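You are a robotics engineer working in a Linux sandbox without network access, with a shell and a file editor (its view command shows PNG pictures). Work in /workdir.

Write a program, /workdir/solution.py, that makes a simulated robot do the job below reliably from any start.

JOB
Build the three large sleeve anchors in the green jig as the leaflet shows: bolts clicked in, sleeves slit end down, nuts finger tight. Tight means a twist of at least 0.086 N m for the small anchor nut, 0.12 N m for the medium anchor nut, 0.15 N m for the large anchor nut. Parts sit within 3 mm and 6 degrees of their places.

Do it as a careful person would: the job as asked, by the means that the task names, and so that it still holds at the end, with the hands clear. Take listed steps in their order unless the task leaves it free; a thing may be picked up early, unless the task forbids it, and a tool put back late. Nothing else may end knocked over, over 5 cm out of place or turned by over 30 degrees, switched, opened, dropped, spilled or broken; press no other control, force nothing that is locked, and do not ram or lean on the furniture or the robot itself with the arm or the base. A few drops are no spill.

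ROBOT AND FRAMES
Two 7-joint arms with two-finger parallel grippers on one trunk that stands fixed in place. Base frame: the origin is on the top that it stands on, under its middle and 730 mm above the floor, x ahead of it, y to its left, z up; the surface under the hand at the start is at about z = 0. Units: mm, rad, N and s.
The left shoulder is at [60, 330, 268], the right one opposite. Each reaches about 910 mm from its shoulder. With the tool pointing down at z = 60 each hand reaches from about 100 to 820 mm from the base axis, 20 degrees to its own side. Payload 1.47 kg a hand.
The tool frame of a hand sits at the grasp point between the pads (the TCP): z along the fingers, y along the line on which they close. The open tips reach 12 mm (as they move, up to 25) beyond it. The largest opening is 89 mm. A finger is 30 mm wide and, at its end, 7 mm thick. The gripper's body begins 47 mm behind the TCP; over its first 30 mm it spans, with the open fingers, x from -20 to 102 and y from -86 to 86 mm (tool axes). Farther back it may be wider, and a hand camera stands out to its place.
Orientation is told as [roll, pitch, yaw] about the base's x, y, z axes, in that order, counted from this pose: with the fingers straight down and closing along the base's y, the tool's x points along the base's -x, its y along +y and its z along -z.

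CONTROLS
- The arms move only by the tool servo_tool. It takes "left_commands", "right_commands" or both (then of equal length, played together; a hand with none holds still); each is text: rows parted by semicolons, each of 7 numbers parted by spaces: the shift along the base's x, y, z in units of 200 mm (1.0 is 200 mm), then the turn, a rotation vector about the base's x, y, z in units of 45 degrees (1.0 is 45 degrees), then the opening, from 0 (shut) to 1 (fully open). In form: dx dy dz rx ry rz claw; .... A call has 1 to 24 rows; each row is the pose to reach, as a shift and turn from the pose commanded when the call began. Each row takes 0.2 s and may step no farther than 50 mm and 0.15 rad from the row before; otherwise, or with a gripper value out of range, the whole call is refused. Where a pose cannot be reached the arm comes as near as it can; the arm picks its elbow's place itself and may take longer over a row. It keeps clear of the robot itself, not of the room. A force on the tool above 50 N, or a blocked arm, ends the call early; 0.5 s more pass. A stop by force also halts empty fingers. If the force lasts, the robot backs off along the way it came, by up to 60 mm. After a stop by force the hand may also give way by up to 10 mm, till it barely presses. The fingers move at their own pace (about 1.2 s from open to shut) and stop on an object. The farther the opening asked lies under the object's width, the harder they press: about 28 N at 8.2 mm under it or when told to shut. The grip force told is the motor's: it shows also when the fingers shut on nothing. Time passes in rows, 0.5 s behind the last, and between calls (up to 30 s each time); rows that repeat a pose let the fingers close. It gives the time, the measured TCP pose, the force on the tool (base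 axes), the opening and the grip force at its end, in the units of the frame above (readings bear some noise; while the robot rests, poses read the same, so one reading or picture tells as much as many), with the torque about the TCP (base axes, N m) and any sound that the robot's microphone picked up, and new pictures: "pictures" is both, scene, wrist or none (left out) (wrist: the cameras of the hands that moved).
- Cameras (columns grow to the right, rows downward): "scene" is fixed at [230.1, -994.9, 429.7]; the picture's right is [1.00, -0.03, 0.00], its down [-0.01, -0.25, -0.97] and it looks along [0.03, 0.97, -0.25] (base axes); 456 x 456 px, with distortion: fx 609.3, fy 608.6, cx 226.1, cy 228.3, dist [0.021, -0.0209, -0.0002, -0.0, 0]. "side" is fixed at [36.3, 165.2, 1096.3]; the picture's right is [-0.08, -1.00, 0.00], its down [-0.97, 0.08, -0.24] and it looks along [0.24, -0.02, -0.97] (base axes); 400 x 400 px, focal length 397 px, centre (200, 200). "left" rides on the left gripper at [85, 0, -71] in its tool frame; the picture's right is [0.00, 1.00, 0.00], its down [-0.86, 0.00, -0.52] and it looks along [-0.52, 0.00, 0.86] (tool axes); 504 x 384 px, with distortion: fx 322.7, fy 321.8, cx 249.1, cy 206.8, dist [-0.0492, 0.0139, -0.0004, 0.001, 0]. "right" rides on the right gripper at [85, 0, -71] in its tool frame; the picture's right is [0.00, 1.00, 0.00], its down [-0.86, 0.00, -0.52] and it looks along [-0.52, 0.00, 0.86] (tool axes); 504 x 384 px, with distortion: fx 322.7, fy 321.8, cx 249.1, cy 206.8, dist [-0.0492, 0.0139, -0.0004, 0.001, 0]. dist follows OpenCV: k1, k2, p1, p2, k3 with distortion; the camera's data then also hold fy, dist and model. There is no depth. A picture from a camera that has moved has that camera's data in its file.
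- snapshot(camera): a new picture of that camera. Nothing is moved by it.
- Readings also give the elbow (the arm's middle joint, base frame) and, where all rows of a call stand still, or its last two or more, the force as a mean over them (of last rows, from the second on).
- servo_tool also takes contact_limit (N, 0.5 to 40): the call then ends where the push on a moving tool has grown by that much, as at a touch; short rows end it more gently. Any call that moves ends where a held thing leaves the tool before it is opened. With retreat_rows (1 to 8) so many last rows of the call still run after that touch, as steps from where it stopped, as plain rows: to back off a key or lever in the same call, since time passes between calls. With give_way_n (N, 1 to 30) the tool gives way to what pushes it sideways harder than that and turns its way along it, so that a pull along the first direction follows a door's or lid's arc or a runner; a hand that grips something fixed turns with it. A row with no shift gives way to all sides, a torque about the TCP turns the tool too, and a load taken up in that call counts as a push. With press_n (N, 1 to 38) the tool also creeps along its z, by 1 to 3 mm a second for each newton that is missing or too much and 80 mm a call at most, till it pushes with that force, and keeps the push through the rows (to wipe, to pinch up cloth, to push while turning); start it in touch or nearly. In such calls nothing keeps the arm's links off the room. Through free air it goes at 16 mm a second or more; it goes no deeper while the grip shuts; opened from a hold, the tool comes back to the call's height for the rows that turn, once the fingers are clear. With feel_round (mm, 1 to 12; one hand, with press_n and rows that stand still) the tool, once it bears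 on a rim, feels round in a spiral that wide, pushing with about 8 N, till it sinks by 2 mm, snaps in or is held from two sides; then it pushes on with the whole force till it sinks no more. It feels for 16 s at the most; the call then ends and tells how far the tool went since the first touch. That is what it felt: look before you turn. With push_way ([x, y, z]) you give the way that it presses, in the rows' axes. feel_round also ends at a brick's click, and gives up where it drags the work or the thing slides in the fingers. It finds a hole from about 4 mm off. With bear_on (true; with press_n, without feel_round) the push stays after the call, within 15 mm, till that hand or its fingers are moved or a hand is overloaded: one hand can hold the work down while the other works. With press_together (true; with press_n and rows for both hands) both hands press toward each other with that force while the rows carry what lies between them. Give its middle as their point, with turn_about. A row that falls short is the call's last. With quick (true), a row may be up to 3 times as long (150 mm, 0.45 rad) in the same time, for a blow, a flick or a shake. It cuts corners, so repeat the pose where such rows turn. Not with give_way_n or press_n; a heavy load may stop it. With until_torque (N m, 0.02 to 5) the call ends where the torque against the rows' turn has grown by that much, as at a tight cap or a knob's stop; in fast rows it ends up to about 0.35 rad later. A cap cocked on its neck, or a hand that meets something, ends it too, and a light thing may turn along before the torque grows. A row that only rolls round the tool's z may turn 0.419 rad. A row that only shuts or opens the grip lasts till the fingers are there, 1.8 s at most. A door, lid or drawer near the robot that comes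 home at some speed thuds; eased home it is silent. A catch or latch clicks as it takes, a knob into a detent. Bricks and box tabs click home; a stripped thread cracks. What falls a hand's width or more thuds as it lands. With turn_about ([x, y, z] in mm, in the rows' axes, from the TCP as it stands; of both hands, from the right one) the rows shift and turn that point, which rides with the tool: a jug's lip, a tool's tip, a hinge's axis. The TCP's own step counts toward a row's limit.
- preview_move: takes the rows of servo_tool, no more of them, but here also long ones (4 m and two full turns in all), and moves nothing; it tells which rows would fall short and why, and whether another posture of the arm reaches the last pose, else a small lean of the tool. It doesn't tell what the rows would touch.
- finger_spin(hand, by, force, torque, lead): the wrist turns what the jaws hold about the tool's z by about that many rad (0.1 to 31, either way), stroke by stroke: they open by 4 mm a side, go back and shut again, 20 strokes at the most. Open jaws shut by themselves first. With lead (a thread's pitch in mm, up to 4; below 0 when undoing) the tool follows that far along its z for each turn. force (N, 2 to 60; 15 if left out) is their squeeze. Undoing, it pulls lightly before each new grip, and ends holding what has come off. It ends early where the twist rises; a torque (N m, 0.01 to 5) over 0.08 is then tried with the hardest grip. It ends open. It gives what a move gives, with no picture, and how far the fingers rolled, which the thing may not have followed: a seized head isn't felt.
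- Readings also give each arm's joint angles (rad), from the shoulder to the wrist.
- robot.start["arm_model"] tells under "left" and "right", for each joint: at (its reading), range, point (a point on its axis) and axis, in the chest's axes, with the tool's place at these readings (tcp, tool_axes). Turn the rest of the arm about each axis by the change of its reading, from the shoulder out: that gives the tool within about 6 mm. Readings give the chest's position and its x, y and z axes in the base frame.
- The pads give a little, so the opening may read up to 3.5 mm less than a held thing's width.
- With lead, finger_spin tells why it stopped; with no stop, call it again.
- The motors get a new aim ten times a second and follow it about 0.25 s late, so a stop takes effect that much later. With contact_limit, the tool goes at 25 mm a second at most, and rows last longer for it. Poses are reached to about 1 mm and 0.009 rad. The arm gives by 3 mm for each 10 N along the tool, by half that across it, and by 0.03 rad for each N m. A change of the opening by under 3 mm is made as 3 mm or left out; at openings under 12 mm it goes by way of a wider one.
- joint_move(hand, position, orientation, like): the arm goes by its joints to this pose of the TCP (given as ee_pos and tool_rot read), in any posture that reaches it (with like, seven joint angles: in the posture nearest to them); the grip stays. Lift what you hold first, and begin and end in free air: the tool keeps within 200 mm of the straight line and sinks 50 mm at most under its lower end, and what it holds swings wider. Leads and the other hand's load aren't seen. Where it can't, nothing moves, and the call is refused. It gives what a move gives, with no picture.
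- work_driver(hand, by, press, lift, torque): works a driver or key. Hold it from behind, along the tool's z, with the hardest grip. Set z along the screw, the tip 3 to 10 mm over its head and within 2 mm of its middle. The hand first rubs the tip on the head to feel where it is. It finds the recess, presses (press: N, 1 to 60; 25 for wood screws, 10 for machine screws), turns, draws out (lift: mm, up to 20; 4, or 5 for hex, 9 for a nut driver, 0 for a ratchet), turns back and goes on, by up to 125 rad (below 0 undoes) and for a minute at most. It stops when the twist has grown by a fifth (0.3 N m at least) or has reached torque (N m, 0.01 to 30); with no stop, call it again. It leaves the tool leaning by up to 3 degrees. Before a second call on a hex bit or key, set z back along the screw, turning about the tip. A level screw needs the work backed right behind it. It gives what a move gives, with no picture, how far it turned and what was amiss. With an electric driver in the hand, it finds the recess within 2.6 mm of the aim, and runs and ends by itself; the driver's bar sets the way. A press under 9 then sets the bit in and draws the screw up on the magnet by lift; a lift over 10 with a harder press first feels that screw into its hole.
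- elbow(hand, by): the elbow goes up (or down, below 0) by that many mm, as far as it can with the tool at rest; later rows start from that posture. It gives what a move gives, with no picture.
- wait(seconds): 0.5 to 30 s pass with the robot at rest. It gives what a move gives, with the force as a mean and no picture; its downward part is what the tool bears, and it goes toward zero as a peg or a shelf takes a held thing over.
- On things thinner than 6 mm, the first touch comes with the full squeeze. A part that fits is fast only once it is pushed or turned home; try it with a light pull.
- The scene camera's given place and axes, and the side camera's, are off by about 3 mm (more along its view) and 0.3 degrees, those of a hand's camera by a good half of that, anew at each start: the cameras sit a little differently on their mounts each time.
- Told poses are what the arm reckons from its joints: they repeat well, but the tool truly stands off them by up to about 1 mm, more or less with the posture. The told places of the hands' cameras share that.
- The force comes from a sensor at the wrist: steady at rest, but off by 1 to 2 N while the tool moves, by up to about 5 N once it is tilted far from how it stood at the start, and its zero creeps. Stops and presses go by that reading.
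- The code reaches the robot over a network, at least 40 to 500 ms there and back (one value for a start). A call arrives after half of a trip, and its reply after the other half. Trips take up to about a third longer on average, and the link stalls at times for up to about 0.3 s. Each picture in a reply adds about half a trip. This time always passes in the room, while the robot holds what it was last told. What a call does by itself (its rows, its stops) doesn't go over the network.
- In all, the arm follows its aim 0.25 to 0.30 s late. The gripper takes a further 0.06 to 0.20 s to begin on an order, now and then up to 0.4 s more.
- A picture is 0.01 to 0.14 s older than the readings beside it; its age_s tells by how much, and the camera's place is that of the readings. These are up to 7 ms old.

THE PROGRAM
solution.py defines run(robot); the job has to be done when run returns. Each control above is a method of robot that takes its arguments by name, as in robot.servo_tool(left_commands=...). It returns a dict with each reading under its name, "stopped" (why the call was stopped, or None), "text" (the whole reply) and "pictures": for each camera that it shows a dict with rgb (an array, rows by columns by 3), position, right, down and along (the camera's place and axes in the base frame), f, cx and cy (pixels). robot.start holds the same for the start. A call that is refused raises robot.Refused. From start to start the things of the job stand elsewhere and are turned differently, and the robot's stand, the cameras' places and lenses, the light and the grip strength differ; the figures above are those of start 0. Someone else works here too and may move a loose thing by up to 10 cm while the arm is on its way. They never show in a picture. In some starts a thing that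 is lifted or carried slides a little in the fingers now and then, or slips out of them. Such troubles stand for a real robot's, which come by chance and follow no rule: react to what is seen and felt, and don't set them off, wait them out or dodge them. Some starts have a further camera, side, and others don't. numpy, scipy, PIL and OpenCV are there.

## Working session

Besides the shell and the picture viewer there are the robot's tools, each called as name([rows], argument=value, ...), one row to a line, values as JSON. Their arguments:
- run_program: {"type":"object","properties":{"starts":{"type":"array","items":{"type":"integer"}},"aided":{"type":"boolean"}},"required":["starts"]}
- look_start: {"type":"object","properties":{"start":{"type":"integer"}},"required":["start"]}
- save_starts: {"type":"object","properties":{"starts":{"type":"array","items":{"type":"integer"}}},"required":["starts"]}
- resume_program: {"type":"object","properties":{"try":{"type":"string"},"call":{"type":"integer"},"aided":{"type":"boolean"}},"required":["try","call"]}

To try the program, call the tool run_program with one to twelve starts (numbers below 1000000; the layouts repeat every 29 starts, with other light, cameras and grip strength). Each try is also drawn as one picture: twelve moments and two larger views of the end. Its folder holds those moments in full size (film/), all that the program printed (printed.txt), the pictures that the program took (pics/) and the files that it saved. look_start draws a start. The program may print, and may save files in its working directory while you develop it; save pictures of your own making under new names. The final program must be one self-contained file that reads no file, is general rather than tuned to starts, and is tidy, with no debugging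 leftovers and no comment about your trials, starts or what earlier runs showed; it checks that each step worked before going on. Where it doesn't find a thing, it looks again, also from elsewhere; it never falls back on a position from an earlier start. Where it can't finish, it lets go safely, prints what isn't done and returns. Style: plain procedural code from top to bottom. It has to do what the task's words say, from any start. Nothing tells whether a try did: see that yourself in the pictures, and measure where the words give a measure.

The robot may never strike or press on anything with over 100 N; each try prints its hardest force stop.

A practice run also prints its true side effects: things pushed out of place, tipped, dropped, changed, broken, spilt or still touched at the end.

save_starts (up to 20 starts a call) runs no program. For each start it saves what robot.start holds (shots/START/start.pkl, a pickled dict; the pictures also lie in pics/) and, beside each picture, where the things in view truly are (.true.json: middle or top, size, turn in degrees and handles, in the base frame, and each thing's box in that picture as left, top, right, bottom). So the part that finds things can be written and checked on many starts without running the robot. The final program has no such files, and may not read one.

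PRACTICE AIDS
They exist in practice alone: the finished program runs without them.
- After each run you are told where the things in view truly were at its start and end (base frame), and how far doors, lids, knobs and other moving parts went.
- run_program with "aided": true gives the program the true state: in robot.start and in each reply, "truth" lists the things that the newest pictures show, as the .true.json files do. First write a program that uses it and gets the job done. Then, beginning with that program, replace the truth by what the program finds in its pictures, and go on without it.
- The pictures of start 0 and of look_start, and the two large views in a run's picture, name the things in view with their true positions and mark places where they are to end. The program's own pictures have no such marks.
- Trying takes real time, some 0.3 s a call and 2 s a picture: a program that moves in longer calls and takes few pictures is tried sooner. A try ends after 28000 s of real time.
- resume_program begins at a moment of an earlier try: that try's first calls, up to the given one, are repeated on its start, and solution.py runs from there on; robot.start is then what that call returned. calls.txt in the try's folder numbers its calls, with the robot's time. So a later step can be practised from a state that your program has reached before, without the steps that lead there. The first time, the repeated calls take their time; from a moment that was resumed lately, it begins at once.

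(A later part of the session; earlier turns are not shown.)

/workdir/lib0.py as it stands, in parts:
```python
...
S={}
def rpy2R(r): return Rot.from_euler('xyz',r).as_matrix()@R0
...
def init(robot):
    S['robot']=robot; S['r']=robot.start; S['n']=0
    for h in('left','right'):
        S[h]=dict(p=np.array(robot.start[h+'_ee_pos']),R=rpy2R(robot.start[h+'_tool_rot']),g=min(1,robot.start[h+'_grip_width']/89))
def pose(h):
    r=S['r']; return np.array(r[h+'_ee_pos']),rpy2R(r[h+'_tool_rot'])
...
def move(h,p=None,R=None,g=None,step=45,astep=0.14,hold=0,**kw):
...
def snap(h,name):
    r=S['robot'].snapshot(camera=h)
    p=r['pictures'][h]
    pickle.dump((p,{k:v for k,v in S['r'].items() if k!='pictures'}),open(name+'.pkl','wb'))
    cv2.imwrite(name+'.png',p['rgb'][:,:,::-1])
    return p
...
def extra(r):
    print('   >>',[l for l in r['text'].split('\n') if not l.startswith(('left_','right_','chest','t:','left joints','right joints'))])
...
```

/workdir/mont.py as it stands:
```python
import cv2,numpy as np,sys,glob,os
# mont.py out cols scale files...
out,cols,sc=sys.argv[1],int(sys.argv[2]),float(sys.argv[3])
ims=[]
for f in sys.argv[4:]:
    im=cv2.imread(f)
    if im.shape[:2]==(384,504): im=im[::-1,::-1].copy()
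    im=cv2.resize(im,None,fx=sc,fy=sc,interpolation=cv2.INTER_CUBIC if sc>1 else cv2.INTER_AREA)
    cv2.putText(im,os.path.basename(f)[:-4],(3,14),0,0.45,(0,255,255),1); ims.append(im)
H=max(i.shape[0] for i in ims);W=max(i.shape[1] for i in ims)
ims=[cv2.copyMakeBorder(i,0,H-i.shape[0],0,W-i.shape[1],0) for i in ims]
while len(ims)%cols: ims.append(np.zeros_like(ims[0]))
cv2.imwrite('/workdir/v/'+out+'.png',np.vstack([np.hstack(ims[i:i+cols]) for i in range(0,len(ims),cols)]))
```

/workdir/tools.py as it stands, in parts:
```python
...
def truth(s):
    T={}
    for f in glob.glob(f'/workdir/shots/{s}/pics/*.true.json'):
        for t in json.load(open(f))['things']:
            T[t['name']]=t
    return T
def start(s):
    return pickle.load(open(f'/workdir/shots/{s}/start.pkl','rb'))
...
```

```bash
cd /workdir; sed -e "s/'//g" -e 's/contact_force/F/;s/wrist_torque/T/;s/gripper_force/gf/;s/grip_width/w/;s/stopped: None, //' runs/006_start7/printed.txt | grep -v corr | head -70 | cut -c1-260; python3 mont.py a 3 1.0 runs/006_start7/{small,medium}?.png
```

```text
STOP stopped in row 11 (left hand): the force on the tool changed by as much as was asked; the commanded pose now lies on the rows line, as far along as the tool got
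{stopped: "stopped in row 11 (left hand): the force on the tool changed by as much as was asked; the commanded pose now lies on the rows line, as far along as the tool got", t: 17.1, ee_pos: [409.5, 249.9, 13.0], tool_rot: [-0.007, -0.003, 0.0], F: [0.7, 0.2, 
   >> ["stopped in row 11 (left hand): the force on the tool changed by as much as was asked; the commanded pose now lies on the rows line, as far along as the tool got"]
{t: 18.6, ee_pos: [409.4, 249.9, 13.0], tool_rot: [-0.009, -0.003, 0.0], F: [0.3, 0.4, 0.2], mean force: [0.41, 0.41, 0.26], T: [-0.04, 0.04, -0.01], w: 88.8, gf: 0.0}
up [409.4 249.9  28. ] [409.1 250.2  27.9]
STOP stopped in row 6 (left hand): the force on the tool changed by as much as was asked; the commanded pose now lies on the rows line, as far along as the tool got
{stopped: "stopped in row 6 (left hand): the force on the tool changed by as much as was asked; the commanded pose now lies on the rows line, as far along as the tool got", t: 27.5, ee_pos: [409.7, 250.0, 22.6], tool_rot: [0.0, 0.0, 0.0], F: [-0.2, 0.2, -0.2],
   >> ["stopped in row 6 (left hand): the force on the tool changed by as much as was asked; the commanded pose now lies on the rows line, as far along as the tool got"]
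{t: 28.9, ee_pos: [409.7, 250.0, 22.6], tool_rot: [0.0, 0.0, 0.0], F: [-0.2, 0.4, 0.0], mean force: [-0.25, 0.39, 0.06], T: [-0.06, -0.04, 0.0], w: 52.8, gf: 0.1}
up [409.7 250.   37.6] [409.2 250.1  37.3]
STOP stopped in row 5 (left hand): the force on the tool changed by as much as was asked; the commanded pose now lies on the rows line, as far along as the tool got
{stopped: "stopped in row 5 (left hand): the force on the tool changed by as much as was asked; the commanded pose now lies on the rows line, as far along as the tool got", t: 34.7, ee_pos: [409.7, 250.1, 24.6], tool_rot: [0.0, 0.0, 0.0], F: [-0.4, 0.2, 0.7], 
   >> ["stopped in row 5 (left hand): the force on the tool changed by as much as was asked; the commanded pose now lies on the rows line, as far along as the tool got"]
{t: 36.1, ee_pos: [409.7, 250.1, 24.6], tool_rot: [0.0, 0.0, 0.0], F: [0.0, 0.3, 0.6], mean force: [-0.05, 0.2, 0.61], T: [-0.05, 0.02, -0.01], w: 36.0, gf: 0.1}
up [409.7 250.1  39.6] [409.9 249.7  39.3]
STOP stopped in row 5 (left hand): the force on the tool changed by as much as was asked; the commanded pose now lies on the rows line, as far along as the tool got
{stopped: "stopped in row 5 (left hand): the force on the tool changed by as much as was asked; the commanded pose now lies on the rows line, as far along as the tool got", t: 44.5, ee_pos: [410.3, 249.9, 25.5], tool_rot: [0.0, 0.0, 0.0], F: [0.3, 0.1, -0.2], 
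   >> ["stopped in row 5 (left hand): the force on the tool changed by as much as was asked; the commanded pose now lies on the rows line, as far along as the tool got"]
{t: 45.9, ee_pos: [410.4, 249.9, 25.5], tool_rot: [0.0, 0.0, 0.0], F: [0.3, 0.1, 0.0], mean force: [0.33, 0.23, 0.09], T: [-0.02, 0.03, 0.0], w: 22.0, gf: 0.0}
up [410.4 249.9  40.5] [410.  250.   40.1]
STOP stopped in row 4 (left hand): the force on the tool changed by as much as was asked; the commanded pose now lies on the rows line, as far along as the tool got
{stopped: "stopped in row 4 (left hand): the force on the tool changed by as much as was asked; the commanded pose now lies on the rows line, as far along as the tool got", t: 52.9, ee_pos: [409.8, 249.9, 25.2], tool_rot: [0.0, 0.0, 0.0], F: [-0.2, 0.0, 0.8], 
   >> ["stopped in row 4 (left hand): the force on the tool changed by as much as was asked; the commanded pose now lies on the rows line, as far along as the tool got"]
{t: 54.3, ee_pos: [409.8, 250.0, 25.2], tool_rot: [0.0, 0.0, 0.0], F: [0.0, 0.1, 0.6], mean force: [-0.11, 0.13, 0.69], T: [-0.03, -0.01, 0.0], w: 8.0, gf: 0.1}
up [409.8 250.   40.2] [409.5 250.   39.6]
STOP stopped in row 4 (left hand): the force on the tool changed by as much as was asked; the commanded pose now lies on the rows line, as far along as the tool got
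{stopped: "stopped in row 4 (left hand): the force on the tool changed by as much as was asked; the commanded pose now lies on the rows line, as far along as the tool got", t: 61.0, ee_pos: [409.9, 250.3, 24.5], tool_rot: [0.0, 0.0, 0.0], F: [0.1, 0.2, 0.0], T
   >> ["stopped in row 4 (left hand): the force on the tool changed by as much as was asked; the commanded pose now lies on the rows line, as far along as the tool got"]
{t: 62.4, ee_pos: [409.9, 250.3, 24.5], tool_rot: [0.0, 0.0, 0.0], F: [0.2, 0.3, 0.0], mean force: [0.13, 0.26, 0.06], T: [-0.04, 0.01, 0.0], w: 0.0, gf: 22.5}
up [409.9 250.3  39.5] [409.6 250.3  39.3]
===== small
{t: 80.8, ee_pos: [347.6, 345.0, 98.0], tool_rot: [0.005, -0.007, 0.004], F: [-0.4, -2.1, 24.5], mean force: [-0.62, -1.87, 23.59], T: [0.93, 0.05, 0.01], w: 11.5, gf: 27.7}
   >> []
{t: 82.5, ee_pos: [340.9, 345.4, 121.8], tool_rot: [-0.028, 0.007, 0.005], F: [0.1, 0.4, -1.1], T: [-0.06, 0.01, -0.01], w: 11.5, gf: 27.6}
STOP stopped in row 11 (left hand): the force on the tool changed by as much as was asked; the commanded pose now lies on the rows line, as far along as the tool got
{stopped: "stopped in row 11 (left hand): the force on the tool changed by as much as was asked; the commanded pose now lies on the rows line, as far along as the tool got", t: 94.1, ee_pos: [290.0, 204.5, 104.6], tool_rot: [0.005, 0.007, 0.002], F: [0.0, 0.2,
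   >> ["stopped in row 11 (left hand): the force on the tool changed by as much as was asked; the commanded pose now lies on the rows line, as far along as the tool got"]
{t: 97.0, ee_pos: [292.4, 204.5, 103.0], tool_rot: [0.005, 0.0, 0.0], F: [-0.7, 4.3, 19.7], mean force: [-1.25, 3.74, 17.19], T: [0.0, 0.1, -0.02], w: 11.5, gf: 27.7}
   >> [heard: snap]
{t: 99.9, ee_pos: [293.8, 204.5, 80.1], tool_rot: [0.005, -0.002, 0.0], F: [-0.6, 6.3, 22.2], mean force: [-0.66, 6.16, 23.15], T: [0.02, 0.08, -0.03], w: 11.5, gf: 28.1}
   >> []
{t: 101.4, ee_pos: [293.7, 204.5, 80.1], tool_rot: [0.005, -0.004, 0.002], F: [1.2, 7.3, 22.9], mean force: [1.27, 7.47, 22.86], T: [0.03, 0.1, -0.01], w: 11.5, gf: 27.7}
{t: 103.5, ee_pos: [293.8, 204.6, 80.0], tool_rot: [0.005, -0.002, 0.002], F: [-0.3, 0.3, 0.1], mean force: [-0.26, 0.53, 0.18], T: [-0.04, -0.05, 0.01], w: 36.8, gf: 0.0}
{name: small cone bolt, centre: [290.0, 205.0, 59.0], size: [17.0, 17.0, 90.0], yaw: -90.0, tilt: 0, foot_top_z: [14.0, 104.0]}
===== medium
{t: 122.9, ee_pos: [345.4, 455.2, 109.2], tool_rot: [0.0, -0.002, -0.007], F: [0.1, -0.1, 0.2], mean force: [-0.01, -0.02, 0.22], T: [-0.04, 0.02, 0.0], w: 15.5, gf: 27.9}
   >> []
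{t: 124.8, ee_pos: [344.7, 454.8, 144.1], tool_rot: [0.0, 0.0, -0.007], F: [0.1, 0.4, -2.1], T: [-0.06, 0.02, 0.0], w: 15.5, gf: 27.6}
STOP stopped in row 12 (left hand): the force on the tool changed by as much as was asked; the commanded pose now lies on the rows line, as far along as the tool got
{stopped: "stopped in row 12 (left hand): the force on the tool changed by as much as was asked; the commanded pose now lies on the rows line, as far along as the tool got", t: 138.7, ee_pos: [290.1, 119.7, 116.6], tool_rot: [0.0, 0.0, 0.002], F: [0.4, 0.2, 0.
   >> ["stopped in row 12 (left hand): the force on the tool changed by as much as was asked; the commanded pose now lies on the rows line, as far along as the tool got"]
{t: 141.6, ee_pos: [291.7, 118.4, 116.2], tool_rot: [0.002, -0.005, 0.002], F: [-1.3, 1.7, 18.2], mean force: [-1.28, 1.75, 16.63], T: [0.12, 0.03, 0.0], w: 15.5, gf: 27.7}
   >> []
{t: 144.6, ee_pos: [292.6, 119.5, 102.6], tool_rot: [0.0, -0.007, 0.002], F: [-1.1, 5.3, 26.2], mean force: [-2.93, 5.42, 27.74], T: [0.12, 0.16, -0.05], w: 15.5, gf: 28.2}
   >> [heard: snap]
{t: 146.0, ee_pos: [292.5, 119.7, 99.6], tool_rot: [0.0, -0.007, 0.002], F: [-0.1, 3.9, 19.6], mean force: [0.08, 3.94, 19.85], T: [0.06, 0.03, -0.05], w: 15.5, gf: 27.7}
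{t: 147.9, ee_pos: [292.5, 119.7, 99.6], tool_rot: [0.0, -0.007, 0.002], F: [0.0, 0.0, -0.4], mean force: [0.04, 0.13, -0.38], T: [-0.01, 0.01, 0.01], w: 40.8, gf: 0.0}
{name: medium cone bolt, centre: [290.0, 120.0, 67.0], size: [21.0, 21.0, 105.0], yaw: -85.0, tilt: 0, foot_top_z: [14.0, 119.0]}
===== large
{t: 167.8, ee_pos: [344.6, 400.5, 124.2], tool_rot: [-0.002, -0.005, -0.007], F: [0.3, 0.3, 0.0], mean force: [0.16, 0.25, -0.07], T: [0.01, 0.04, -0.01], w: 19.5, gf: 28.1}
   >> []
{t: 169.6, ee_pos: [344.1, 400.3, 159.4], tool_rot: [-0.004, -0.005, -0.007], F: [0.2, 0.5, -3.1], T: [-0.07, 0.03, 0.0], w: 19.5, gf: 27.6}
Traceback (most recent call last):
  File "solution.py", line 74, in run
    move(h,[bx,by,280]); move(h,[290,sy,280]); goto(h,[290,sy,top-5-9+45]); snap(h,nm+1)
                                               ~~~~^^^^^^^^^^^^^^^^^^^^^^^
```

View /workdir/v/a.png

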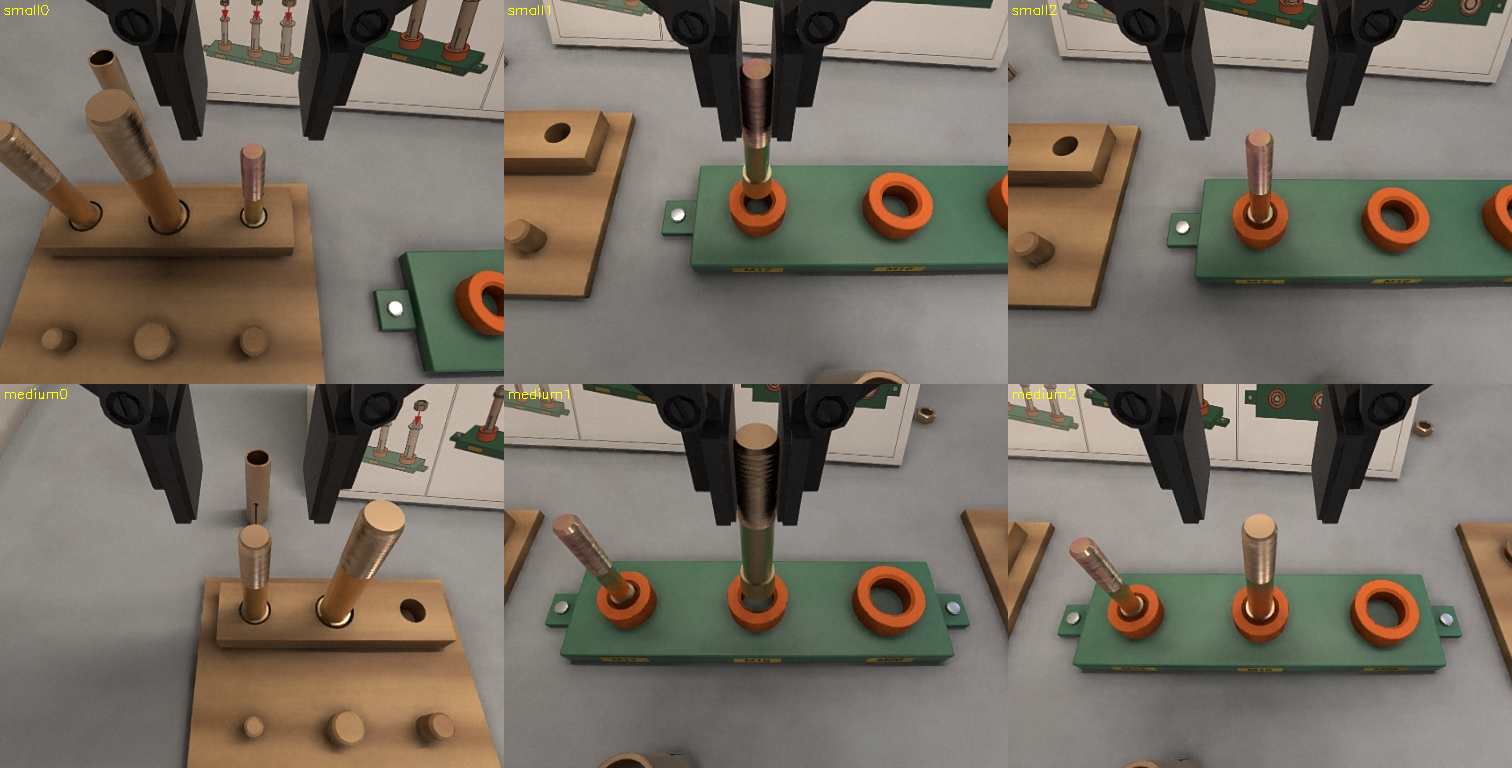

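```bash
cd /workdir; cat > ex.py <<'EOF'
SH={'left':np.array([60,330.]),'right':np.array([60,-330.])}
def pv(h,p,R):
    c=S[h]; d=np.array(p)-c['p']; w=Rot.from_matrix(R@c['R'].T).as_rotvec()
    txt=';'.join(' '.join('%.5f'%v for v in list(d*k/200)+list(w*k/(np.pi/4))+[0.5]) for k in np.linspace(0.1,1,10))
    r=S['robot'].preview_move(**{h+'_commands':txt}); return r
def Rl(yaw,lean,az):
    return Rot.from_rotvec(lean*np.array([-np.sin(az),np.cos(az),0])).as_matrix()@rpy2R([0,0,yaw])
def run(robot):
    init(robot)
    r=robot.joint_move(hand='right',position=[60,-730,350],orientation=[0,0,-np.pi],like=[-1.57,-0.27,0,2.0,0,1.4,-1.57]); S['r']=r; print(r['text'])
    h='left'
    r=robot.joint_move(hand='left',position=[340,330,250],orientation=[0,0,-1.57],like=[0,-0.6,0,2.3,0,1.4,1.57]); S['r']=r; print(r['text'])
    for k in('left','right'): S[k]['p'],S[k]['R']=pose(k)
    r=pv(h,[160,330,70],rpy2R([0,0,-1.57])); print(r)
    for rel in (-0.4,-1.57,-3.1):
      move(h,[340,330,250],rpy2R([0,0,rel]),g=0.5); print(S['r']['left_joint angles'])
      for lean in (0,0.2,0.4,0.7):
        for rr in (200,170,140,120,100):
            print(rel,lean,rr,pv(h,[60+rr,330,80],Rl(rel,lean,0))['text'].replace('\n',' | ')[:330])
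    move(h,[340,330,250],rpy2R([0,0,-1.57]))
    for rr in (230,200,170,140,120):
        r=move(h,[60+rr,330,200]); print(rr,r['left_ee_pos'],r['left_tool_rot'],r['left_joint angles'],r['left_elbow']); extra(r)
    snap('scene','s0')
    for p in ([340,330,250],[290,35,250],[290,-165,250],[290,120,250],[450,600,250],[290,330,250]):
        r=move(h,p); print(p,r['left_ee_pos'],r['left_tool_rot'],r['left_joint angles'],r['left_elbow']); extra(r)
EOF
cat lib0.py ex.py > solution.py
```

```text
(no output)
```

run_program(starts=[7], aided=true)

```text
start 7: the program ran to its end; ended at 65 s after 79 calls; force stops 0; side effects: none; picture: runs/007_start7/film.png
truly, at the start (base frame, mm): small slit sleeve middle [114.0, 177.0, 29.0], turned 155.0 degrees; small anchor washer middle [345.0, -226.0, 19.0], turned -90.0 degrees; medium slit sleeve middle [449.0, 453.0, 35.0], turned -8.0 degrees; medium anchor washer middle [345.0, -94.0, 19.0], turned -90.0 degrees; large slit sleeve middle [190.0, 166.0, 41.0], turned 73.0 degrees; large anchor washer middle [345.0, -160.0, 19.0], turned -90.0 degrees; small cone bolt middle [345.0, 345.0, 54.0], turned -90.0 degrees; small anchor nut middle [516.0, -61.0, 5.0], turned -102.0 degrees; medium cone bolt middle [345.0, 455.0, 62.0], turned -90.0 degrees; medium anchor nut middle [189.0, -76.0, 6.0], turned -166.0 degrees; large cone bolt middle [345.0, 400.0, 69.0], turned -90.0 degrees; large anchor nut middle [125.0, -212.0, 8.0], turned -80.0 degrees; sleeve anchor leaflet middle [550.0, 186.0, 133.0], turned -95.0 degrees; nut and washer board middle [310.0, -160.0, 11.0], turned -90.0 degrees; bolt and sleeve board middle [310.0, 400.0, 15.0], turned -90.0 degrees
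truly, at the end (base frame, mm): small slit sleeve middle [114.0, 177.0, 29.0], turned 155.0 degrees; small anchor washer middle [345.0, -226.0, 19.0], turned -90.0 degrees; medium slit sleeve middle [449.0, 453.0, 35.0], turned -8.0 degrees; medium anchor washer middle [345.0, -94.0, 19.0], turned -90.0 degrees; large slit sleeve middle [190.0, 166.0, 41.0], turned 73.0 degrees; large anchor washer middle [345.0, -160.0, 19.0], turned -90.0 degrees; small cone bolt middle [345.0, 345.0, 54.0], turned -90.0 degrees; small anchor nut middle [516.0, -61.0, 5.0], turned -102.0 degrees; medium cone bolt middle [345.0, 455.0, 62.0], turned -90.0 degrees; medium anchor nut middle [189.0, -76.0, 6.0], turned -166.0 degrees; large cone bolt middle [345.0, 400.0, 69.0], turned -90.0 degrees; large anchor nut middle [125.0, -212.0, 8.0], turned -80.0 degrees; bolt and sleeve board middle [310.0, 400.0, 15.0], turned -90.0 degrees; sleeve anchor leaflet middle [550.0, 186.0, 133.0], turned -95.0 degrees
n reach
-3.1 0.2 120 every row is in reach
-3.1 0.2 100 left hand would fall short: row 10 (row 10: the arm would meet the robot's body; short by 6.0 mm and 0.0 rad; no clear posture reaches the last pose from here)
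-3.1 0.4 200 every row is in reach
-3.1 0.4 170 every row is in reach
-3.1 0.4 140 every row is in reach
-3.1 0.4 120 every row is in reach
-3.1 0.4 100 left hand would fall short: row 10 (row 10: the arm would meet the robot's body; short by 8.0 mm and 0.017 rad; no clear posture reaches the last pose from here)
-3.1 0.7 200 every row is in reach
-3.1 0.7 170 every row is in reach
-3.1 0.7 140 every row is in reach
-3.1 0.7 120 every row is in reach
-3.1 0.7 100 left hand would fall short: row 10 (row 10: the arm would meet the robot's body; short by 12.0 mm and 0.035 rad; no clear posture reaches the last pose from here)
230 [289.2, 329.8, 199.7] [0.007, 0.0, -1.567] [-0.241, -0.918, 0.211, 2.819, 0.178, 1.229, 1.401] [-133.1, 271.1, 486.9]
   >> []
200 [259.7, 329.9, 199.7] [0.007, 0.0, -1.567] [-0.211, -1.072, 0.178, 2.88, 0.161, 1.321, 1.41] [-165.0, 272.1, 454.0]
   >> []
170 [230.1, 329.5, 199.9] [0.007, 0.0, -1.567] [-0.199, -1.237, 0.157, 2.932, 0.15, 1.438, 1.407] [-193.0, 270.0, 413.1]
   >> []
140 [200.4, 330.2, 199.3] [0.007, 0.0, -1.569] [-0.192, -1.414, 0.131, 2.972, 0.131, 1.574, 1.405] [-214.9, 270.1, 364.9]
   >> []
120 [196.2, 329.6, 199.4] [0.005, 0.0, -1.567] [-0.19, -1.435, 0.131, 2.976, 0.131, 1.595, 1.405] [-217.0, 270.1, 359.0]
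   >> ["left hand out of reach, approached as far as the arm can: row 1 (row 1: the arm would meet the robot's body; short by 16.0 mm and 0.0 rad)"]
[340, 330, 250] [356.1, 330.1, 249.7] [0.0, -0.002, -1.567] [-0.281, -0.644, 0.229, 2.529, 0.145, 1.246, 1.431] [-66.0, 280.9, 533.0]
   >> []
[290, 35, 250] [306.5, 35.9, 249.4] [0.004, 0.0, -1.568] [-0.117, -0.49, 0.852, 2.274, 0.384, 1.227, 2.114] [-42.0, 278.0, 543.1]
   >> []
[290, -165, 250] [306.6, -164.5, 249.9] [0.002, -0.005, -1.567] [0.236, 0.463, 1.082, 1.634, -0.422, 1.295, 2.964] [197.8, 249.0, 519.0]
   >> []
[290, 120, 250] [306.5, 120.0, 249.1] [0.005, -0.001, -1.569] [-0.073, -0.67, 0.637, 2.447, 0.394, 1.279, 1.908] [-86.1, 287.9, 524.0]
   >> []
[450, 600, 250] [466.5, 600.3, 249.5] [0.005, -0.001, -1.569] [-0.511, 0.045, -0.079, 1.927, 0.009, 1.166, 0.979] [115.1, 365.9, 558.3]
   >> []
[290, 330, 250] [305.9, 329.7, 249.2] [0.007, 0.002, -1.569] [-0.293, -0.864, 0.225, 2.649, 0.175, 1.339, 1.386] [-118.0, 264.0, 497.1]
   >> []
```

```bash
cd /workdir; d=$(ls -d runs/* | tail -1); grep -E "joint angles|ee_pos|allow" $d/printed.txt | head -14; sed -n '/^{/,$p' $d/printed.txt | cut -c1-420 | head -24
```

```text
left_ee_pos: [479.5, 430.8, 326.2]
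left_joint angles: [-1.159, -0.25, 0.815, 1.932, 0.185, 1.388, 2.747]
right_ee_pos: [59.9, -729.8, 350.4]
right_joint angles: [-1.504, -0.265, -0.056, 1.965, -0.016, 1.442, -1.552]
left_ee_pos: [340.3, 330.0, 250.2]
left_joint angles: [-0.264, -0.703, 0.213, 2.564, 0.141, 1.274, 1.429]
right_ee_pos: [60.0, -729.8, 350.3]
right_joint angles: [-1.504, -0.264, -0.056, 1.963, -0.017, 1.442, -1.553]
{'stopped': None, 'text': "left hand would fall short: row 7, 8, 9, 10 (row 7: the arm would meet the robot's body; short by 3.0 mm and 0.0 rad; no clear posture reaches the last pose from here)", 'left hand would fall short': "row 7, 8, 9, 10 (row 7: the arm would meet the robot's body; short by 3.0 mm and 0.0 rad; no clear posture reaches the last pose from here)", 'truth': [{'name': 'small slit sleeve', 'centre': 
[-0.557, -0.775, 0.442, 2.56, 0.309, 1.314, 2.436]
-0.4 0 200 every row is in reach
-0.4 0 170 left hand would fall short: row 9, 10 (row 9: the arm would meet the robot's body; short by 8.0 mm and 0.0 rad; no clear posture reaches the last pose from here; it does with the tool turned by [-0.244, 0.105, 0.0] rad about the base axes)
-0.4 0 140 left hand would fall short: row 9, 10 (row 9: the arm would meet the robot's body; short by 22.0 mm and 0.0 rad; no clear posture reaches the last pose from here; it does with the tool turned by [-0.489, 0.209, 0.0] rad about the base axes)
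-0.4 0 120 left hand would fall short: row 8, 9, 10 (row 8: the arm would meet the robot's body; short by 19.0 mm and 0.0 rad; no clear posture reaches the last pose from here; it does with the tool turned by [-0.192, 0.489, 0.0] rad about the base axes)
-0.4 0 100 left hand would fall short: row 7, 8, 9, 10 (row 7: the arm would meet the robot's body; short by 9.0 mm and 0.0 rad; no clear posture reaches the last pose from here)
-0.4 0.2 200 every row is in reach
-0.4 0.2 170 every row is in reach
-0.4 0.2 140 left hand would fall short: row 10 (row 10: the arm would meet the robot's body; short by 17.0 mm and 0.017 rad; no clear posture reaches the last pose from here; it does with the tool turned by [-0.244, 0.105, 0.052] rad about the base axes)
-0.4 0.2 120 left hand would fall short: row 9, 10 (row 9: the arm would meet the robot's body; short by 20.0 mm and 0.017 rad; no clear posture reaches the last pose from here; it does with the tool turned by [-0.105, 0.244, 0.017] rad about the base axes)
-0.4 0.2 100 left hand would fall short: row 8, 9, 10 (row 8: the arm would meet the robot's body; short by 17.0 mm and 0.017 rad; no clear posture reaches the last pose from here)
-0.4 0.4 200 every row is in reach
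-0.4 0.4 170 every row is in reach
-0.4 0.4 140 every row is in reach
-0.4 0.4 120 left hand would fall short: row 10 (row 10: the arm would meet the robot's body; short by 13.0 mm and 0.017 rad; no clear posture reaches the last pose from here; it does with the tool turned by [-0.227, 0.105, 0.087] rad about the base axes)
-0.4 0.4 100 left hand would fall short: row 9, 10 (row 9: the arm would meet the robot's body; short by 20.0 mm and 0.035 rad; no clear posture reaches the last pose from here)
-0.4 0.7 200 every row is in reach
-0.4 0.7 170 every row is in reach
-0.4 0.7 140 every row is in reach
-0.4 0.7 120 every row is in reach
-0.4 0.7 100 left hand would fall short: row 10 (row 10: the arm would meet the robot's body; short by 22.0 mm and 0.07 rad; no clear posture reaches the last pose from here)
[-0.264, -0.712, 0.211, 2.573, 0.145, 1.269, 1.426]
-1.57 0 200 every row is in reach
```

```bash
cd /workdir; d=$(ls -d runs/* | tail -1); grep -E "^-(1.57|3.1) " $d/printed.txt | grep -v "every row" | sed -e 's/left hand would fall short//; s/no clear posture reaches the last pose from here/NCP/; s/the arm would meet the robot.s body/BODY/' | cut -c1-200; cat > reach.py <<'EOF'
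from tools import *
JY={0:220,1:320,2:-80,3:-30,4:320,5:220,6:220,7:120,8:220,9:-80,10:20,11:20,12:20,13:-80,14:-80,15:320,16:320,17:220,18:20,19:20,20:20,21:-30,22:170,23:20,24:-80,25:70,26:-80,27:320,28:-30}
for s in range(29):
    T=truth(s); L=T['sleeve anchor leaflet']
    for n,t in T.items():
        if n.endswith(('nut','sleeve')):
            p=np.array(t['centre'][:2]); a=np.linalg.norm(p-[60,330]); b=np.linalg.norm(p-[60,-330]); m=np.linalg.norm(p)
            y=np.radians(L['yaw']); q=p-L['centre'][:2]; u=q@[np.cos(y),np.sin(y)]; v=q@[-np.sin(y),np.cos(y)]
            dl=np.hypot(max(abs(u)-210,0),max(abs(v)-96,0))
            dn=min((np.linalg.norm(p-o['centre'][:2]),k) for k,o in T.items() if k!=n and 'board' not in k and 'leaflet' not in k)
            fl=[]
            if min(a,b)<200: fl.append('BASE')
            if m<160: fl.append('MAST %d'%m)
            if dl<60: fl.append('LEAF d%d u%d v%d'%(dl,u,v))
            if dn[0]<65: fl.append('NEAR %d %s'%dn)
            if t['tilt']: fl.append('TILT %d'%t['tilt'])
            if t['foot_top_z'][0]>5: fl.append('ONBOARD')
            if fl: print(s,n.replace('slit ','').replace('anchor ',''),p.astype(int),'L%d R%d'%(a,b),' '.join(fl))
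EOF
python3 reach.py
```

```text
-1.57 0 140 : row 10 (row 10: joint 2, 4 at its end (1 is at the shoulder); short by 13.0 mm and 0.0 rad; NCP; it does with the tool turned by [0.0, 0.262, 0.0] rad about the base axes)
-1.57 0 120 : row 8, 9, 10 (row 8: BODY; short by 10.0 mm and 0.0 rad; NCP)
-1.57 0 100 : row 8, 9, 10 (row 8: BODY; short by 20.0 mm and 0.0 rad; NCP)
-1.57 0.2 120 : row 10 (row 10: BODY; short by 23.0 mm and 0.017 rad; NCP)
-1.57 0.2 100 : row 9, 10 (row 9: BODY; short by 22.0 mm and 0.017 rad; NCP)
-1.57 0.4 120 : row 10 (row 10: BODY; short by 7.0 mm and 0.017 rad; NCP)
-1.57 0.4 100 : row 9, 10 (row 9: BODY; short by 6.0 mm and 0.017 rad; NCP)
-1.57 0.7 100 : row 10 (row 10: BODY; short by 23.0 mm and 0.07 rad; NCP)
-3.1 0 140 : row 10 (row 10: joint 2, 4 at its end (1 is at the shoulder); short by 12.0 mm and 0.0 rad; another posture of the arm reaches the last pose)
-3.1 0 120 : row 9, 10 (row 9: joint 2, 4 at its end (1 is at the shoulder); short by 5.0 mm and 0.0 rad; NCP; it does with the tool turned by [-0.192, 0.175, 0.0] rad about the base axes)
-3.1 0 100 : row 9, 10 (row 9: joint 2, 4 at its end (1 is at the shoulder); short by 19.0 mm and 0.0 rad; NCP)
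-3.1 0.2 100 : row 10 (row 10: BODY; short by 6.0 mm and 0.0 rad; NCP)
-3.1 0.4 100 : row 10 (row 10: BODY; short by 8.0 mm and 0.017 rad; NCP)
-3.1 0.7 100 : row 10 (row 10: BODY; short by 12.0 mm and 0.035 rad; NCP)
0 medium sleeve [407 328] L347 R743 NEAR 54 small anchor nut
0 large sleeve [442 209] L400 R660 LEAF d50 u57 v-146
0 small nut [375 284] L318 R690 NEAR 54 medium slit sleeve
0 medium nut [ 271 -156] L529 R273 NEAR 53 small anchor washer ONBOARD
0 large nut [206 -83] L438 R286 TILT 27
1 small sleeve [366 354] L306 R749 NEAR 61 small anchor nut
1 medium sleeve [188 393] L142 R734 BASE
1 small nut [390 297] L331 R708 NEAR 61 small slit sleeve
1 medium nut [198 263] L153 R608 BASE
2 small sleeve [ 97 189] L145 R520 BASE
2 medium sleeve [188 282] L136 R625 BASE
2 medium nut [ 228 -259] L612 R182 BASE TILT 26
3 medium sleeve [190 234] L161 R578 BASE
3 small nut [215 -31] L392 R336 NEAR 51 medium anchor nut
3 medium nut [208 -82] L437 R288 NEAR 51 small anchor nut
4 small sleeve [208 332] L148 R678 BASE NEAR 53 medium slit sleeve
4 medium sleeve [183 285] L130 R627 BASE NEAR 53 small slit sleeve
4 medium nut [177  96] L261 R441 NEAR 60 medium anchor washer ONBOARD
4 large nut [198 196] L192 R543 BASE
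5 medium sleeve [181 280] L130 R621 BASE
5 large sleeve [273 534] L294 R889 ONBOARD
5 small nut [415  71] L439 R535 LEAF d44 u178 v-140
6 small sleeve [199 382] L148 R725 BASE
6 medium sleeve [439 497] L414 R909 TILT 90
7 small sleeve [114 177] L162 R509 BASE
7 medium sleeve [449 453] L407 R874 LEAF d54 u-257 v-123
7 small nut [516 -61] L600 R529 LEAF d39 u249 v-12
7 large nut [ 125 -212] L545 R134 BASE
8 medium sleeve [240 370] L184 R722 BASE NEAR 46 large slit sleeve TILT 90
8 large sleeve [213 332] L153 R679 BASE NEAR 46 medium slit sleeve
8 medium nut [175  15] L335 R363 NEAR 46 medium anchor washer TILT 35
9 small sleeve [203 268] L155 R614 BASE
9 large sleeve [452 270] L396 R716 LEAF d51 u-259 v-108
9 large nut [124 -78] L412 R260 MAST 146
10 large sleeve [153   5] L338 R347 MAST 153 NEAR 50 small anchor nut
10 small nut [168  53] L297 R397 NEAR 50 large slit sleeve
10 medium nut [ 112 -146] L478 R191 BASE
11 large sleeve [163 350] L104 R687 BASE
12 medium sleeve [147 419] L124 R754 BASE
12 large nut [ 150 -220] L557 R142 BASE TILT 29
13 large sleeve [329 195] L300 R589 TILT 90
13 medium nut [ 428 -328] L753 R368 NEAR 48 medium anchor washer TILT 24
13 large nut [ 169 -382] L720 R120 BASE
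14 small sleeve [ 357 -121] L540 R363 NEAR 42 medium slit sleeve
14 medium sleeve [ 399 -127] L569 R395 NEAR 42 small slit sleeve
14 small nut [ 491 -413] L858 R438 LEAF d33 u243 v-79
14 medium nut [ 184 -201] L545 R178 BASE
15 medium sleeve [ 88 526] L197 R856 BASE TILT 90
15 medium nut [496  92] L496 R606 LEAF d39 u249 v-61
16 medium sleeve [203 264] L157 R610 BASE
16 large sleeve [428 598] L455 R998 LEAF d51 u-152 v-147
16 medium nut [467 187] L431 R657 LEAF d46 u256 v-94
16 large nut [86 98] L233 R428 MAST 130
17 small sleeve [407 514] L392 R912 NEAR 56 large slit sleeve
17 medium sleeve [186 671] L363 R1008 TILT 90
17 large sleeve [352 526] L351 R904 NEAR 56 small slit sleeve
17 large nut [114 -86] L419 R249 MAST 142
18 small sleeve [270 461] L247 R818 TILT 90
18 large nut [ 179 -176] L519 R194 BASE
19 small sleeve [217 259] L172 R609 BASE TILT 90
19 large sleeve [144  -1] L341 R339 MAST 144
19 small nut [437   3] L499 R503 NEAR 61 medium anchor nut
19 medium nut [376  -1] L457 R456 NEAR 61 small anchor nut
20 medium sleeve [225 299] L167 R650 BASE ONBOARD
20 small nut [419 -28] L506 R469 LEAF d43 u96 v-139
20 medium nut [ 148 -223] L559 R138 BASE TILT 28
20 large nut [99  8] L324 R340 MAST 99
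21 small sleeve [162 200] L165 R539 BASE
21 large sleeve [242 191] L229 R551 ONBOARD
21 medium nut [ 478 -329] L780 R418 LEAF d49 u259 v-36
22 large sleeve [158 178] L180 R517 BASE
22 medium nut [ 196 -265] L610 R150 BASE
22 large nut [  76 -199] L529 R131 BASE
23 medium sleeve [160 247] L129 R585 BASE
23 large sleeve [200 189] L198 R537 BASE
23 small nut [ 117 -224] L556 R120 BASE NEAR 55 large anchor nut
23 medium nut [ 258 -344] L702 R198 BASE ONBOARD
23 large nut [ 126 -169] L503 R174 BASE NEAR 55 small anchor nut
24 large sleeve [112 -36] L369 R298 MAST 117
24 small nut [ 278 -437] L797 R242 ONBOARD
25 medium sleeve [133  46] L293 R383 MAST 140
25 large sleeve [ 66 212] L118 R542 BASE
25 large nut [ 182 -375] L715 R130 BASE
26 small sleeve [163 253] L128 R592 BASE
26 medium sleeve [302 214] L268 R595 NEAR 45 large cone bolt ONBOARD
26 large sleeve [413 196] L377 R633 LEAF d36 u-174 v-132
26 medium nut [ 105 -230] L561 R109 BASE
27 medium sleeve [358 293] L300 R690 NEAR 46 small anchor nut
27 large sleeve [402 496] L380 R894 LEAF d57 u-128 v-153
27 small nut [403 282] L346 R701 NEAR 46 medium slit sleeve
27 medium nut [224 354] L165 R703 BASE
27 large nut [151 157] L195 R495 BASE TILT 20
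28 large sleeve [ 61 168] L162 R498 BASE
28 small nut [367  27] L431 R470 LEAF d59 u-75 v-155
28 large nut [ 172 -336] L675 R112 BASE TILT 20
```

```bash
cd /workdir; d=$(ls -d runs/* | tail -1); python3 -c "
import cv2,numpy as np
a=cv2.resize(cv2.imread('$d/s0.png'),None,fx=1.6,fy=1.6,interpolation=cv2.INTER_CUBIC)
from tools import *
b=cv2.resize(start(8)['pictures']['scene']['rgb'][:230,180:410,::-1],(730,730),interpolation=cv2.INTER_CUBIC)
cv2.imwrite('v/a.png',np.hstack([a,b]))"
```

```text
(no output)
```

View /workdir/v/a.png

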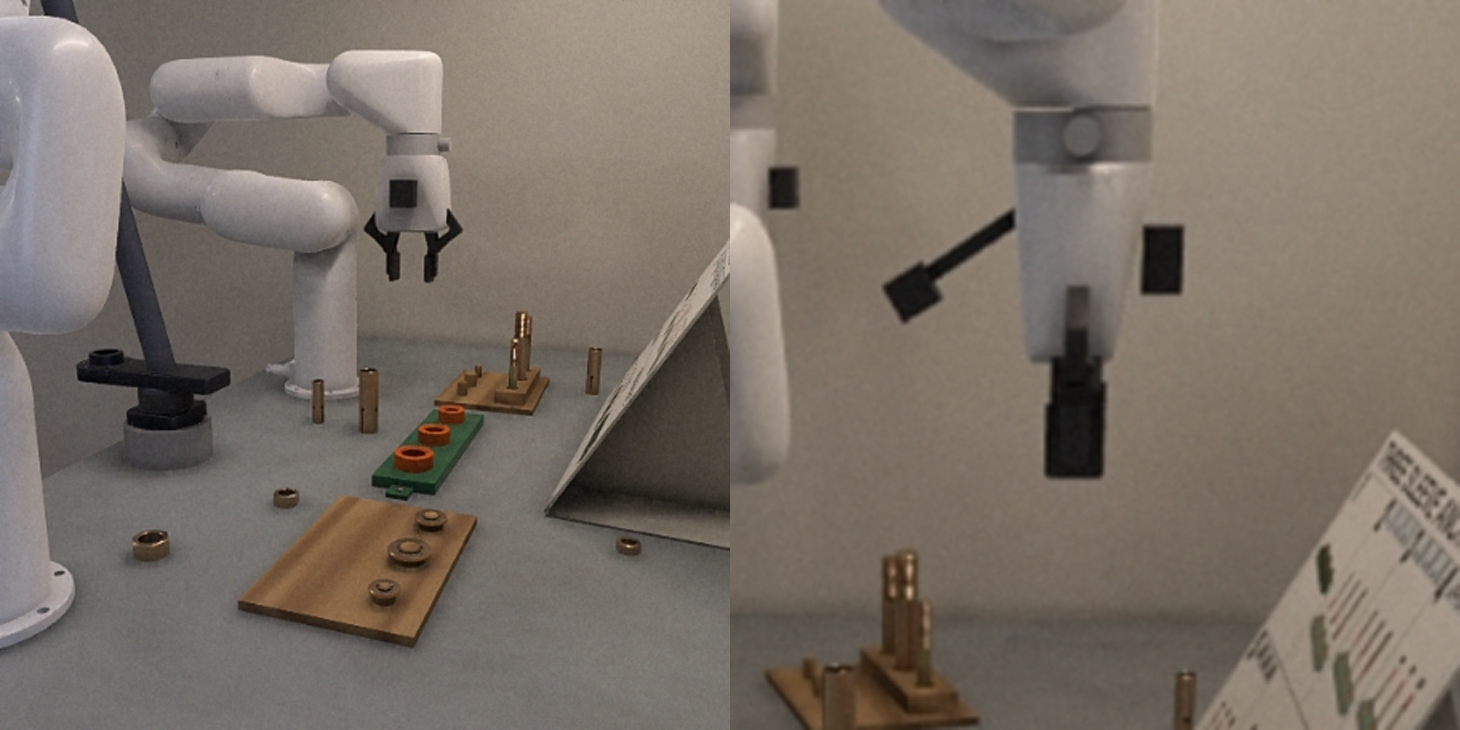

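```bash
cd /workdir; python3 -c "
from lib0 import *
import glob
for f in sorted(glob.glob('runs/005_start7/v[0-4].pkl')+glob.glob('runs/006_start7/*.pkl')):
    c,r=pickle.load(open(f,'rb')); R=rpy2R(r['left_tool_rot']); p=np.array(r['left_ee_pos'])
    C=np.stack([c['right'],c['down'],c['along']],1)
    print((R.T@(c['position']-p)).round(2),(R.T@C).T.round(4).ravel()[[0,2,3,4,6]],r['left_tool_rot'],r['left_joint angles'][:3])
"
cat > lib1.py <<'EOF'
import numpy as np, cv2, pickle, time
from scipy.spatial.transform import Rotation as Rot
DOWN=np.diag([-1.,1.,-1.])
SH={'left':np.array([60,330.]),'right':np.array([60,-330.])}
S={}
def rot(v): return Rot.from_rotvec(v).as_matrix()
def rv(R): return Rot.from_matrix(R).as_rotvec()
def att(yaw,lean=(0,0,0)): return rot(lean)@rot([0,0,yaw])@DOWN
def split(R):
    z=R[:,2]; a=np.cross([0,0,-1.],z); n=np.linalg.norm(a)
    lean=a/n*np.arctan2(n,-z[2]) if n>1e-9 else np.zeros(3)
    M=rot(-lean)@R@DOWN
    return np.arctan2(M[1,0],M[0,0]),lean
def wrap(a,mid=0): return (a-mid+np.pi)%(2*np.pi)-np.pi+mid
def init(robot):
    S['robot']=robot; S['r']=robot.start; S['g']={h:(0 if robot.start[h+'_gripper_force']>10 else min(1,robot.start[h+'_grip_width']/89)) for h in SH}
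def pose(h):
    r=S['r']; return np.array(r[h+'_ee_pos']),Rot.from_euler('xyz',r[h+'_tool_rot']).as_matrix()@DOWN
def call(name,**kw):
    r=getattr(S['robot'],name)(**kw); S['r']=r; return r
def play(h,poses,g=None,**kw):
    if g is not None: S['g'][h]=g
    for i in range(0,len(poses),24):
        p,R=pose(h) if i==0 else poses[i-1]
        txt=';'.join(' '.join('%.5f'%v for v in [*((q-p)/200),*(rv(Q@R.T)/(np.pi/4)),S['g'][h]]) for q,Q in poses[i:i+24])
        r=call('servo_tool',**{h+'_commands':txt},**kw)
        if r['stopped']: break
    return r
def line(h,p=None,R=None,g=None,step=45,**kw):
    p0,R0=pose(h); p=p0 if p is None else np.array(p,float); R=R0 if R is None else R
    w=rv(R@R0.T); n=max(1,int(np.ceil(max(np.linalg.norm(p-p0)/step,np.linalg.norm(w)/0.14))))
    return play(h,[(p0+(p-p0)*k/n,rot(w*k/n)@R0) for k in range(1,n+1)],g,**kw)
def polar(h,p,R,mid=-np.pi):
    d=p[:2]-SH[h]; az=np.arctan2(d[1],d[0]); yaw,lean=split(R)
    return np.array([np.hypot(*d),az,p[2],wrap(yaw-az,mid),*lean])
def unpolar(h,c): return np.array([*(SH[h]+c[0]*np.array([np.cos(c[1]),np.sin(c[1])])),c[2]]),att(c[1]+c[3],c[4:])
def swing(h,p,R,g=None):
    j7=S['r'][h+'_joint angles'][6]
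    a=polar(h,*pose(h),(j7 if h=='left' else -j7)-np.pi); b=polar(h,np.array(p,float),R)
    for n in range(1,200):
        P=[unpolar(h,a+(b-a)*k/n) for k in range(n+1)]
        if all(np.linalg.norm(P[k+1][0]-P[k][0])<47 and np.linalg.norm(rv(P[k+1][1]@P[k][1].T))<0.143 for k in range(n)): break
    return play(h,P[1:],g)
def settle(h,p,R,tol=0.4):
    for i in range(3):
        if np.linalg.norm(pose(h)[0]-p)<tol: break
        line(h,p,R)
def still(h,n,g=None,**kw): return play(h,[pose(h)]*n,g,**kw)
def snap(h,name):
    p=S['robot'].snapshot(camera=h)['pictures'][h]
    pickle.dump((p,{k:v for k,v in S['r'].items() if k!='pictures'}),open(name+'.pkl','wb'))
    cv2.imwrite(name+'.png',p['rgb'][:,:,::-1])
    return p
def say(tag,h):
    r=S['r']
    ex=[l[:330] for l in r['text'].split('\n') if not l.startswith(('left_','right_','chest','t:','left joints','right joints','left mean','right mean'))]
    print(tag,'t',r['t'],r[h+'_ee_pos'],r[h+'_tool_rot'],'F',r[h+'_contact_force'],'T',r[h+'_wrist_torque'],'w',r[h+'_grip_width'],r[h+'_gripper_force'],[e.replace('the force on the tool changed by as much as was asked; the commanded pose now lies on the rows\' line, as far along as the tool got','touch') for e in ex] or '')
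def tr(name):
    for t in S['robot'].snapshot(camera='side')['truth']:
        if t['name']==name: return t
def tip(w): return np.interp(w,[0,8,22,36,53,89],[24.5,25.2,25.4,24.6,22.5,12.8])
EOF
cat > ex.py <<'EOF'
SZ={'small':dict(d=12,L=90,sl=58,sd=16,y=205,wd=24,af=19,nh=10,pitch=1.75),'medium':dict(d=16,L=105,sl=70,sd=20,y=120,wd=30,af=24,nh=13,pitch=2),'large':dict(d=20,L=120,sl=82,sd=25,y=35,wd=37,af=30,nh=16,pitch=2.5)}
def pick(h,xy,z,yaw,w,zs=260):
    R=att(yaw); swing(h,[*xy,zs],R,g=(w+16)/89); line(h,[*xy,z+3],R); settle(h,np.array([*xy,z]),R)
    still(h,1,0); say('grip',h); line(h,[*xy,zs],R); say('lift',h)
def run(robot):
    init(robot); T={t['name']:t for t in robot.start['truth']}
    swing('right',[60,-700,350],att(-np.pi))
    h='left'
    for nm in('large','medium','small'):
        s=SZ[nm]; R=att(-np.pi/2); print('== bolt',nm)
        pick(h,T[nm+' cone bolt']['centre'][:2],9+s['L']-5,-np.pi/2,s['d'],280)
        swing(h,[290,s['y'],280],R); z=14+s['L']-5
        line(h,[290,s['y'],z+22],R); settle(h,np.array([290,s['y'],z+20]),R)
        line(h,[290,s['y'],z-8],R,step=2); say('push',h)
        still(h,1,(s['d']+16)/89); line(h,[290,s['y'],z+45],R); still(h,1,0)
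        line(h,[290,s['y'],z+20],R,step=2,contact_limit=4); say('top',h)
        still(h,8,press_n=38); say('press',h)
        line(h,[290,s['y'],280],R)
    for nm,h,off in(('large','left',0),('medium','left',1.5),('small','right',3)):
        s=SZ[nm]; print('== sleeve',nm,off)
        if h=='right': swing('left',[60,700,350],att(0))
        yaw={'large':-np.pi/2-0.9,'medium':-0.3,'small':0.6}[nm]
        pick(h,T[nm+' slit sleeve']['centre'][:2],s['sl']+3,yaw,s['sd'])
        R=att(-np.pi/2 if h=='left' else 0); z=14+s['L']+s['sl']+3; p=np.array([290+off,s['y'],z+8])
        swing(h,[290,s['y'],260],R); line(h,p,R); settle(h,p,R); snap(h,'sl_'+nm)
        line(h,p-[0,0,30],R,step=2,contact_limit=3); say('down',h)
        if S['r']['stopped']:
            still(h,3,press_n=8,feel_round=4); say('feel',h)
        p=pose(h)[0]; line(h,[*p[:2],s['sl']+10],R,step=5,contact_limit=4); say('down2',h)
        snap(h,'sl2_'+nm)
        still(h,1,(s['sd']+16)/89); line(h,[*p[:2],200],R); snap(h,'sl3_'+nm); line(h,[*p[:2],260],R); print(tr(nm+' slit sleeve'))
    h='right'
    for nm,off in(('large',0),('medium',1.5),('small',3)):
        s=SZ[nm]; print('== washer',nm,off)
        pick(h,T[nm+' anchor washer']['centre'][:2],14+tip(s['wd']),-np.pi/2,s['wd'],200)
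        R=att(0); z=14+s['L']-3+tip(s['wd']); p=np.array([290+off,s['y'],z+8])
        swing(h,[290,s['y'],200],R); line(h,p,R); settle(h,p,R); snap(h,'wa_'+nm)
        line(h,p-[0,0,35],R,step=2,contact_limit=2); say('down',h)
        if pose(h)[0][2]>z-4:
            still(h,3,press_n=8,feel_round=4); say('feel',h)
        snap(h,'wa2_'+nm); p=pose(h)[0]
        still(h,1,(s['wd']+12)/89); line(h,[*p[:2],200],R); snap(h,'wa3_'+nm); print(tr(nm+' anchor washer'))
EOF
cat lib1.py ex.py > solution.py
```

```text
[ 8.514e+01 -4.000e-02 -7.013e+01] [ 6.000e-04 -1.100e-03 -8.550e-01 -1.000e-04 -5.188e-01] [-0.002, 0.002, 0.0] [-0.923, -0.949, 0.52]
[ 8.581e+01 -1.000e-02 -7.034e+01] [ 0.0021 -0.0012 -0.8547  0.0012 -0.5191] [-0.002, 0.003, -0.002] [-0.956, -0.791, 0.632]
[ 84.5    0.68 -71.  ] [ 6.00e-04  4.90e-03 -8.56e-01  3.20e-03 -5.17e-01] [0.004, 0.0, 0.0] [-0.527, -1.347, 1.014]
[ 85.85  -0.57 -70.67] [ 0.0021  0.001  -0.8536  0.0023 -0.5209] [0.0, 0.005, -0.002] [-0.719, -1.23, 1.346]
[ 85.49  -0.21 -70.08] [ 0.0018  0.0016 -0.8521  0.0023 -0.5234] [-0.003, 0.51, -0.005] [-1.36, -1.0, 1.634]
[ 85.26  -0.18 -70.47] [ 7.000e-04 -3.000e-04 -8.560e-01  4.000e-04 -5.169e-01] [-0.005, -0.002, 0.002] [-1.14, -0.82, 0.81]
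[ 85.26  -0.09 -70.27] [ 0.0013  0.001  -0.856   0.0016 -0.5169] [0.002, -0.002, 0.002] [-1.07, -0.579, 0.634]
[ 85.     0.11 -70.7 ] [ 0.0012  0.0012 -0.8554  0.0017 -0.5179] [0.002, 0.0, 0.002] [-0.628, -1.3, 1.161]
[ 85.14  -0.21 -70.63] [ 1.100e-03 -8.000e-04 -8.556e-01  5.000e-04 -5.177e-01] [-0.004, 0.002, 0.002] [-0.616, -1.234, 1.117]
[ 85.07   0.09 -70.41] [ 1.200e-03  7.000e-04 -8.560e-01  1.400e-03 -5.171e-01] [0.002, 0.001, -0.003] [-0.874, -0.768, 0.808]
[ 85.05  -0.28 -70.48] [-2.000e-04 -4.000e-04 -8.558e-01 -4.000e-04 -5.173e-01] [0.005, 0.005, 0.002] [-0.604, -1.183, 1.063]
[ 85.05   0.19 -70.33] [ 5.000e-04 -1.400e-03 -8.558e-01 -3.000e-04 -5.174e-01] [-0.004, -0.005, 0.002] [-0.48, -1.025, 0.949]
```

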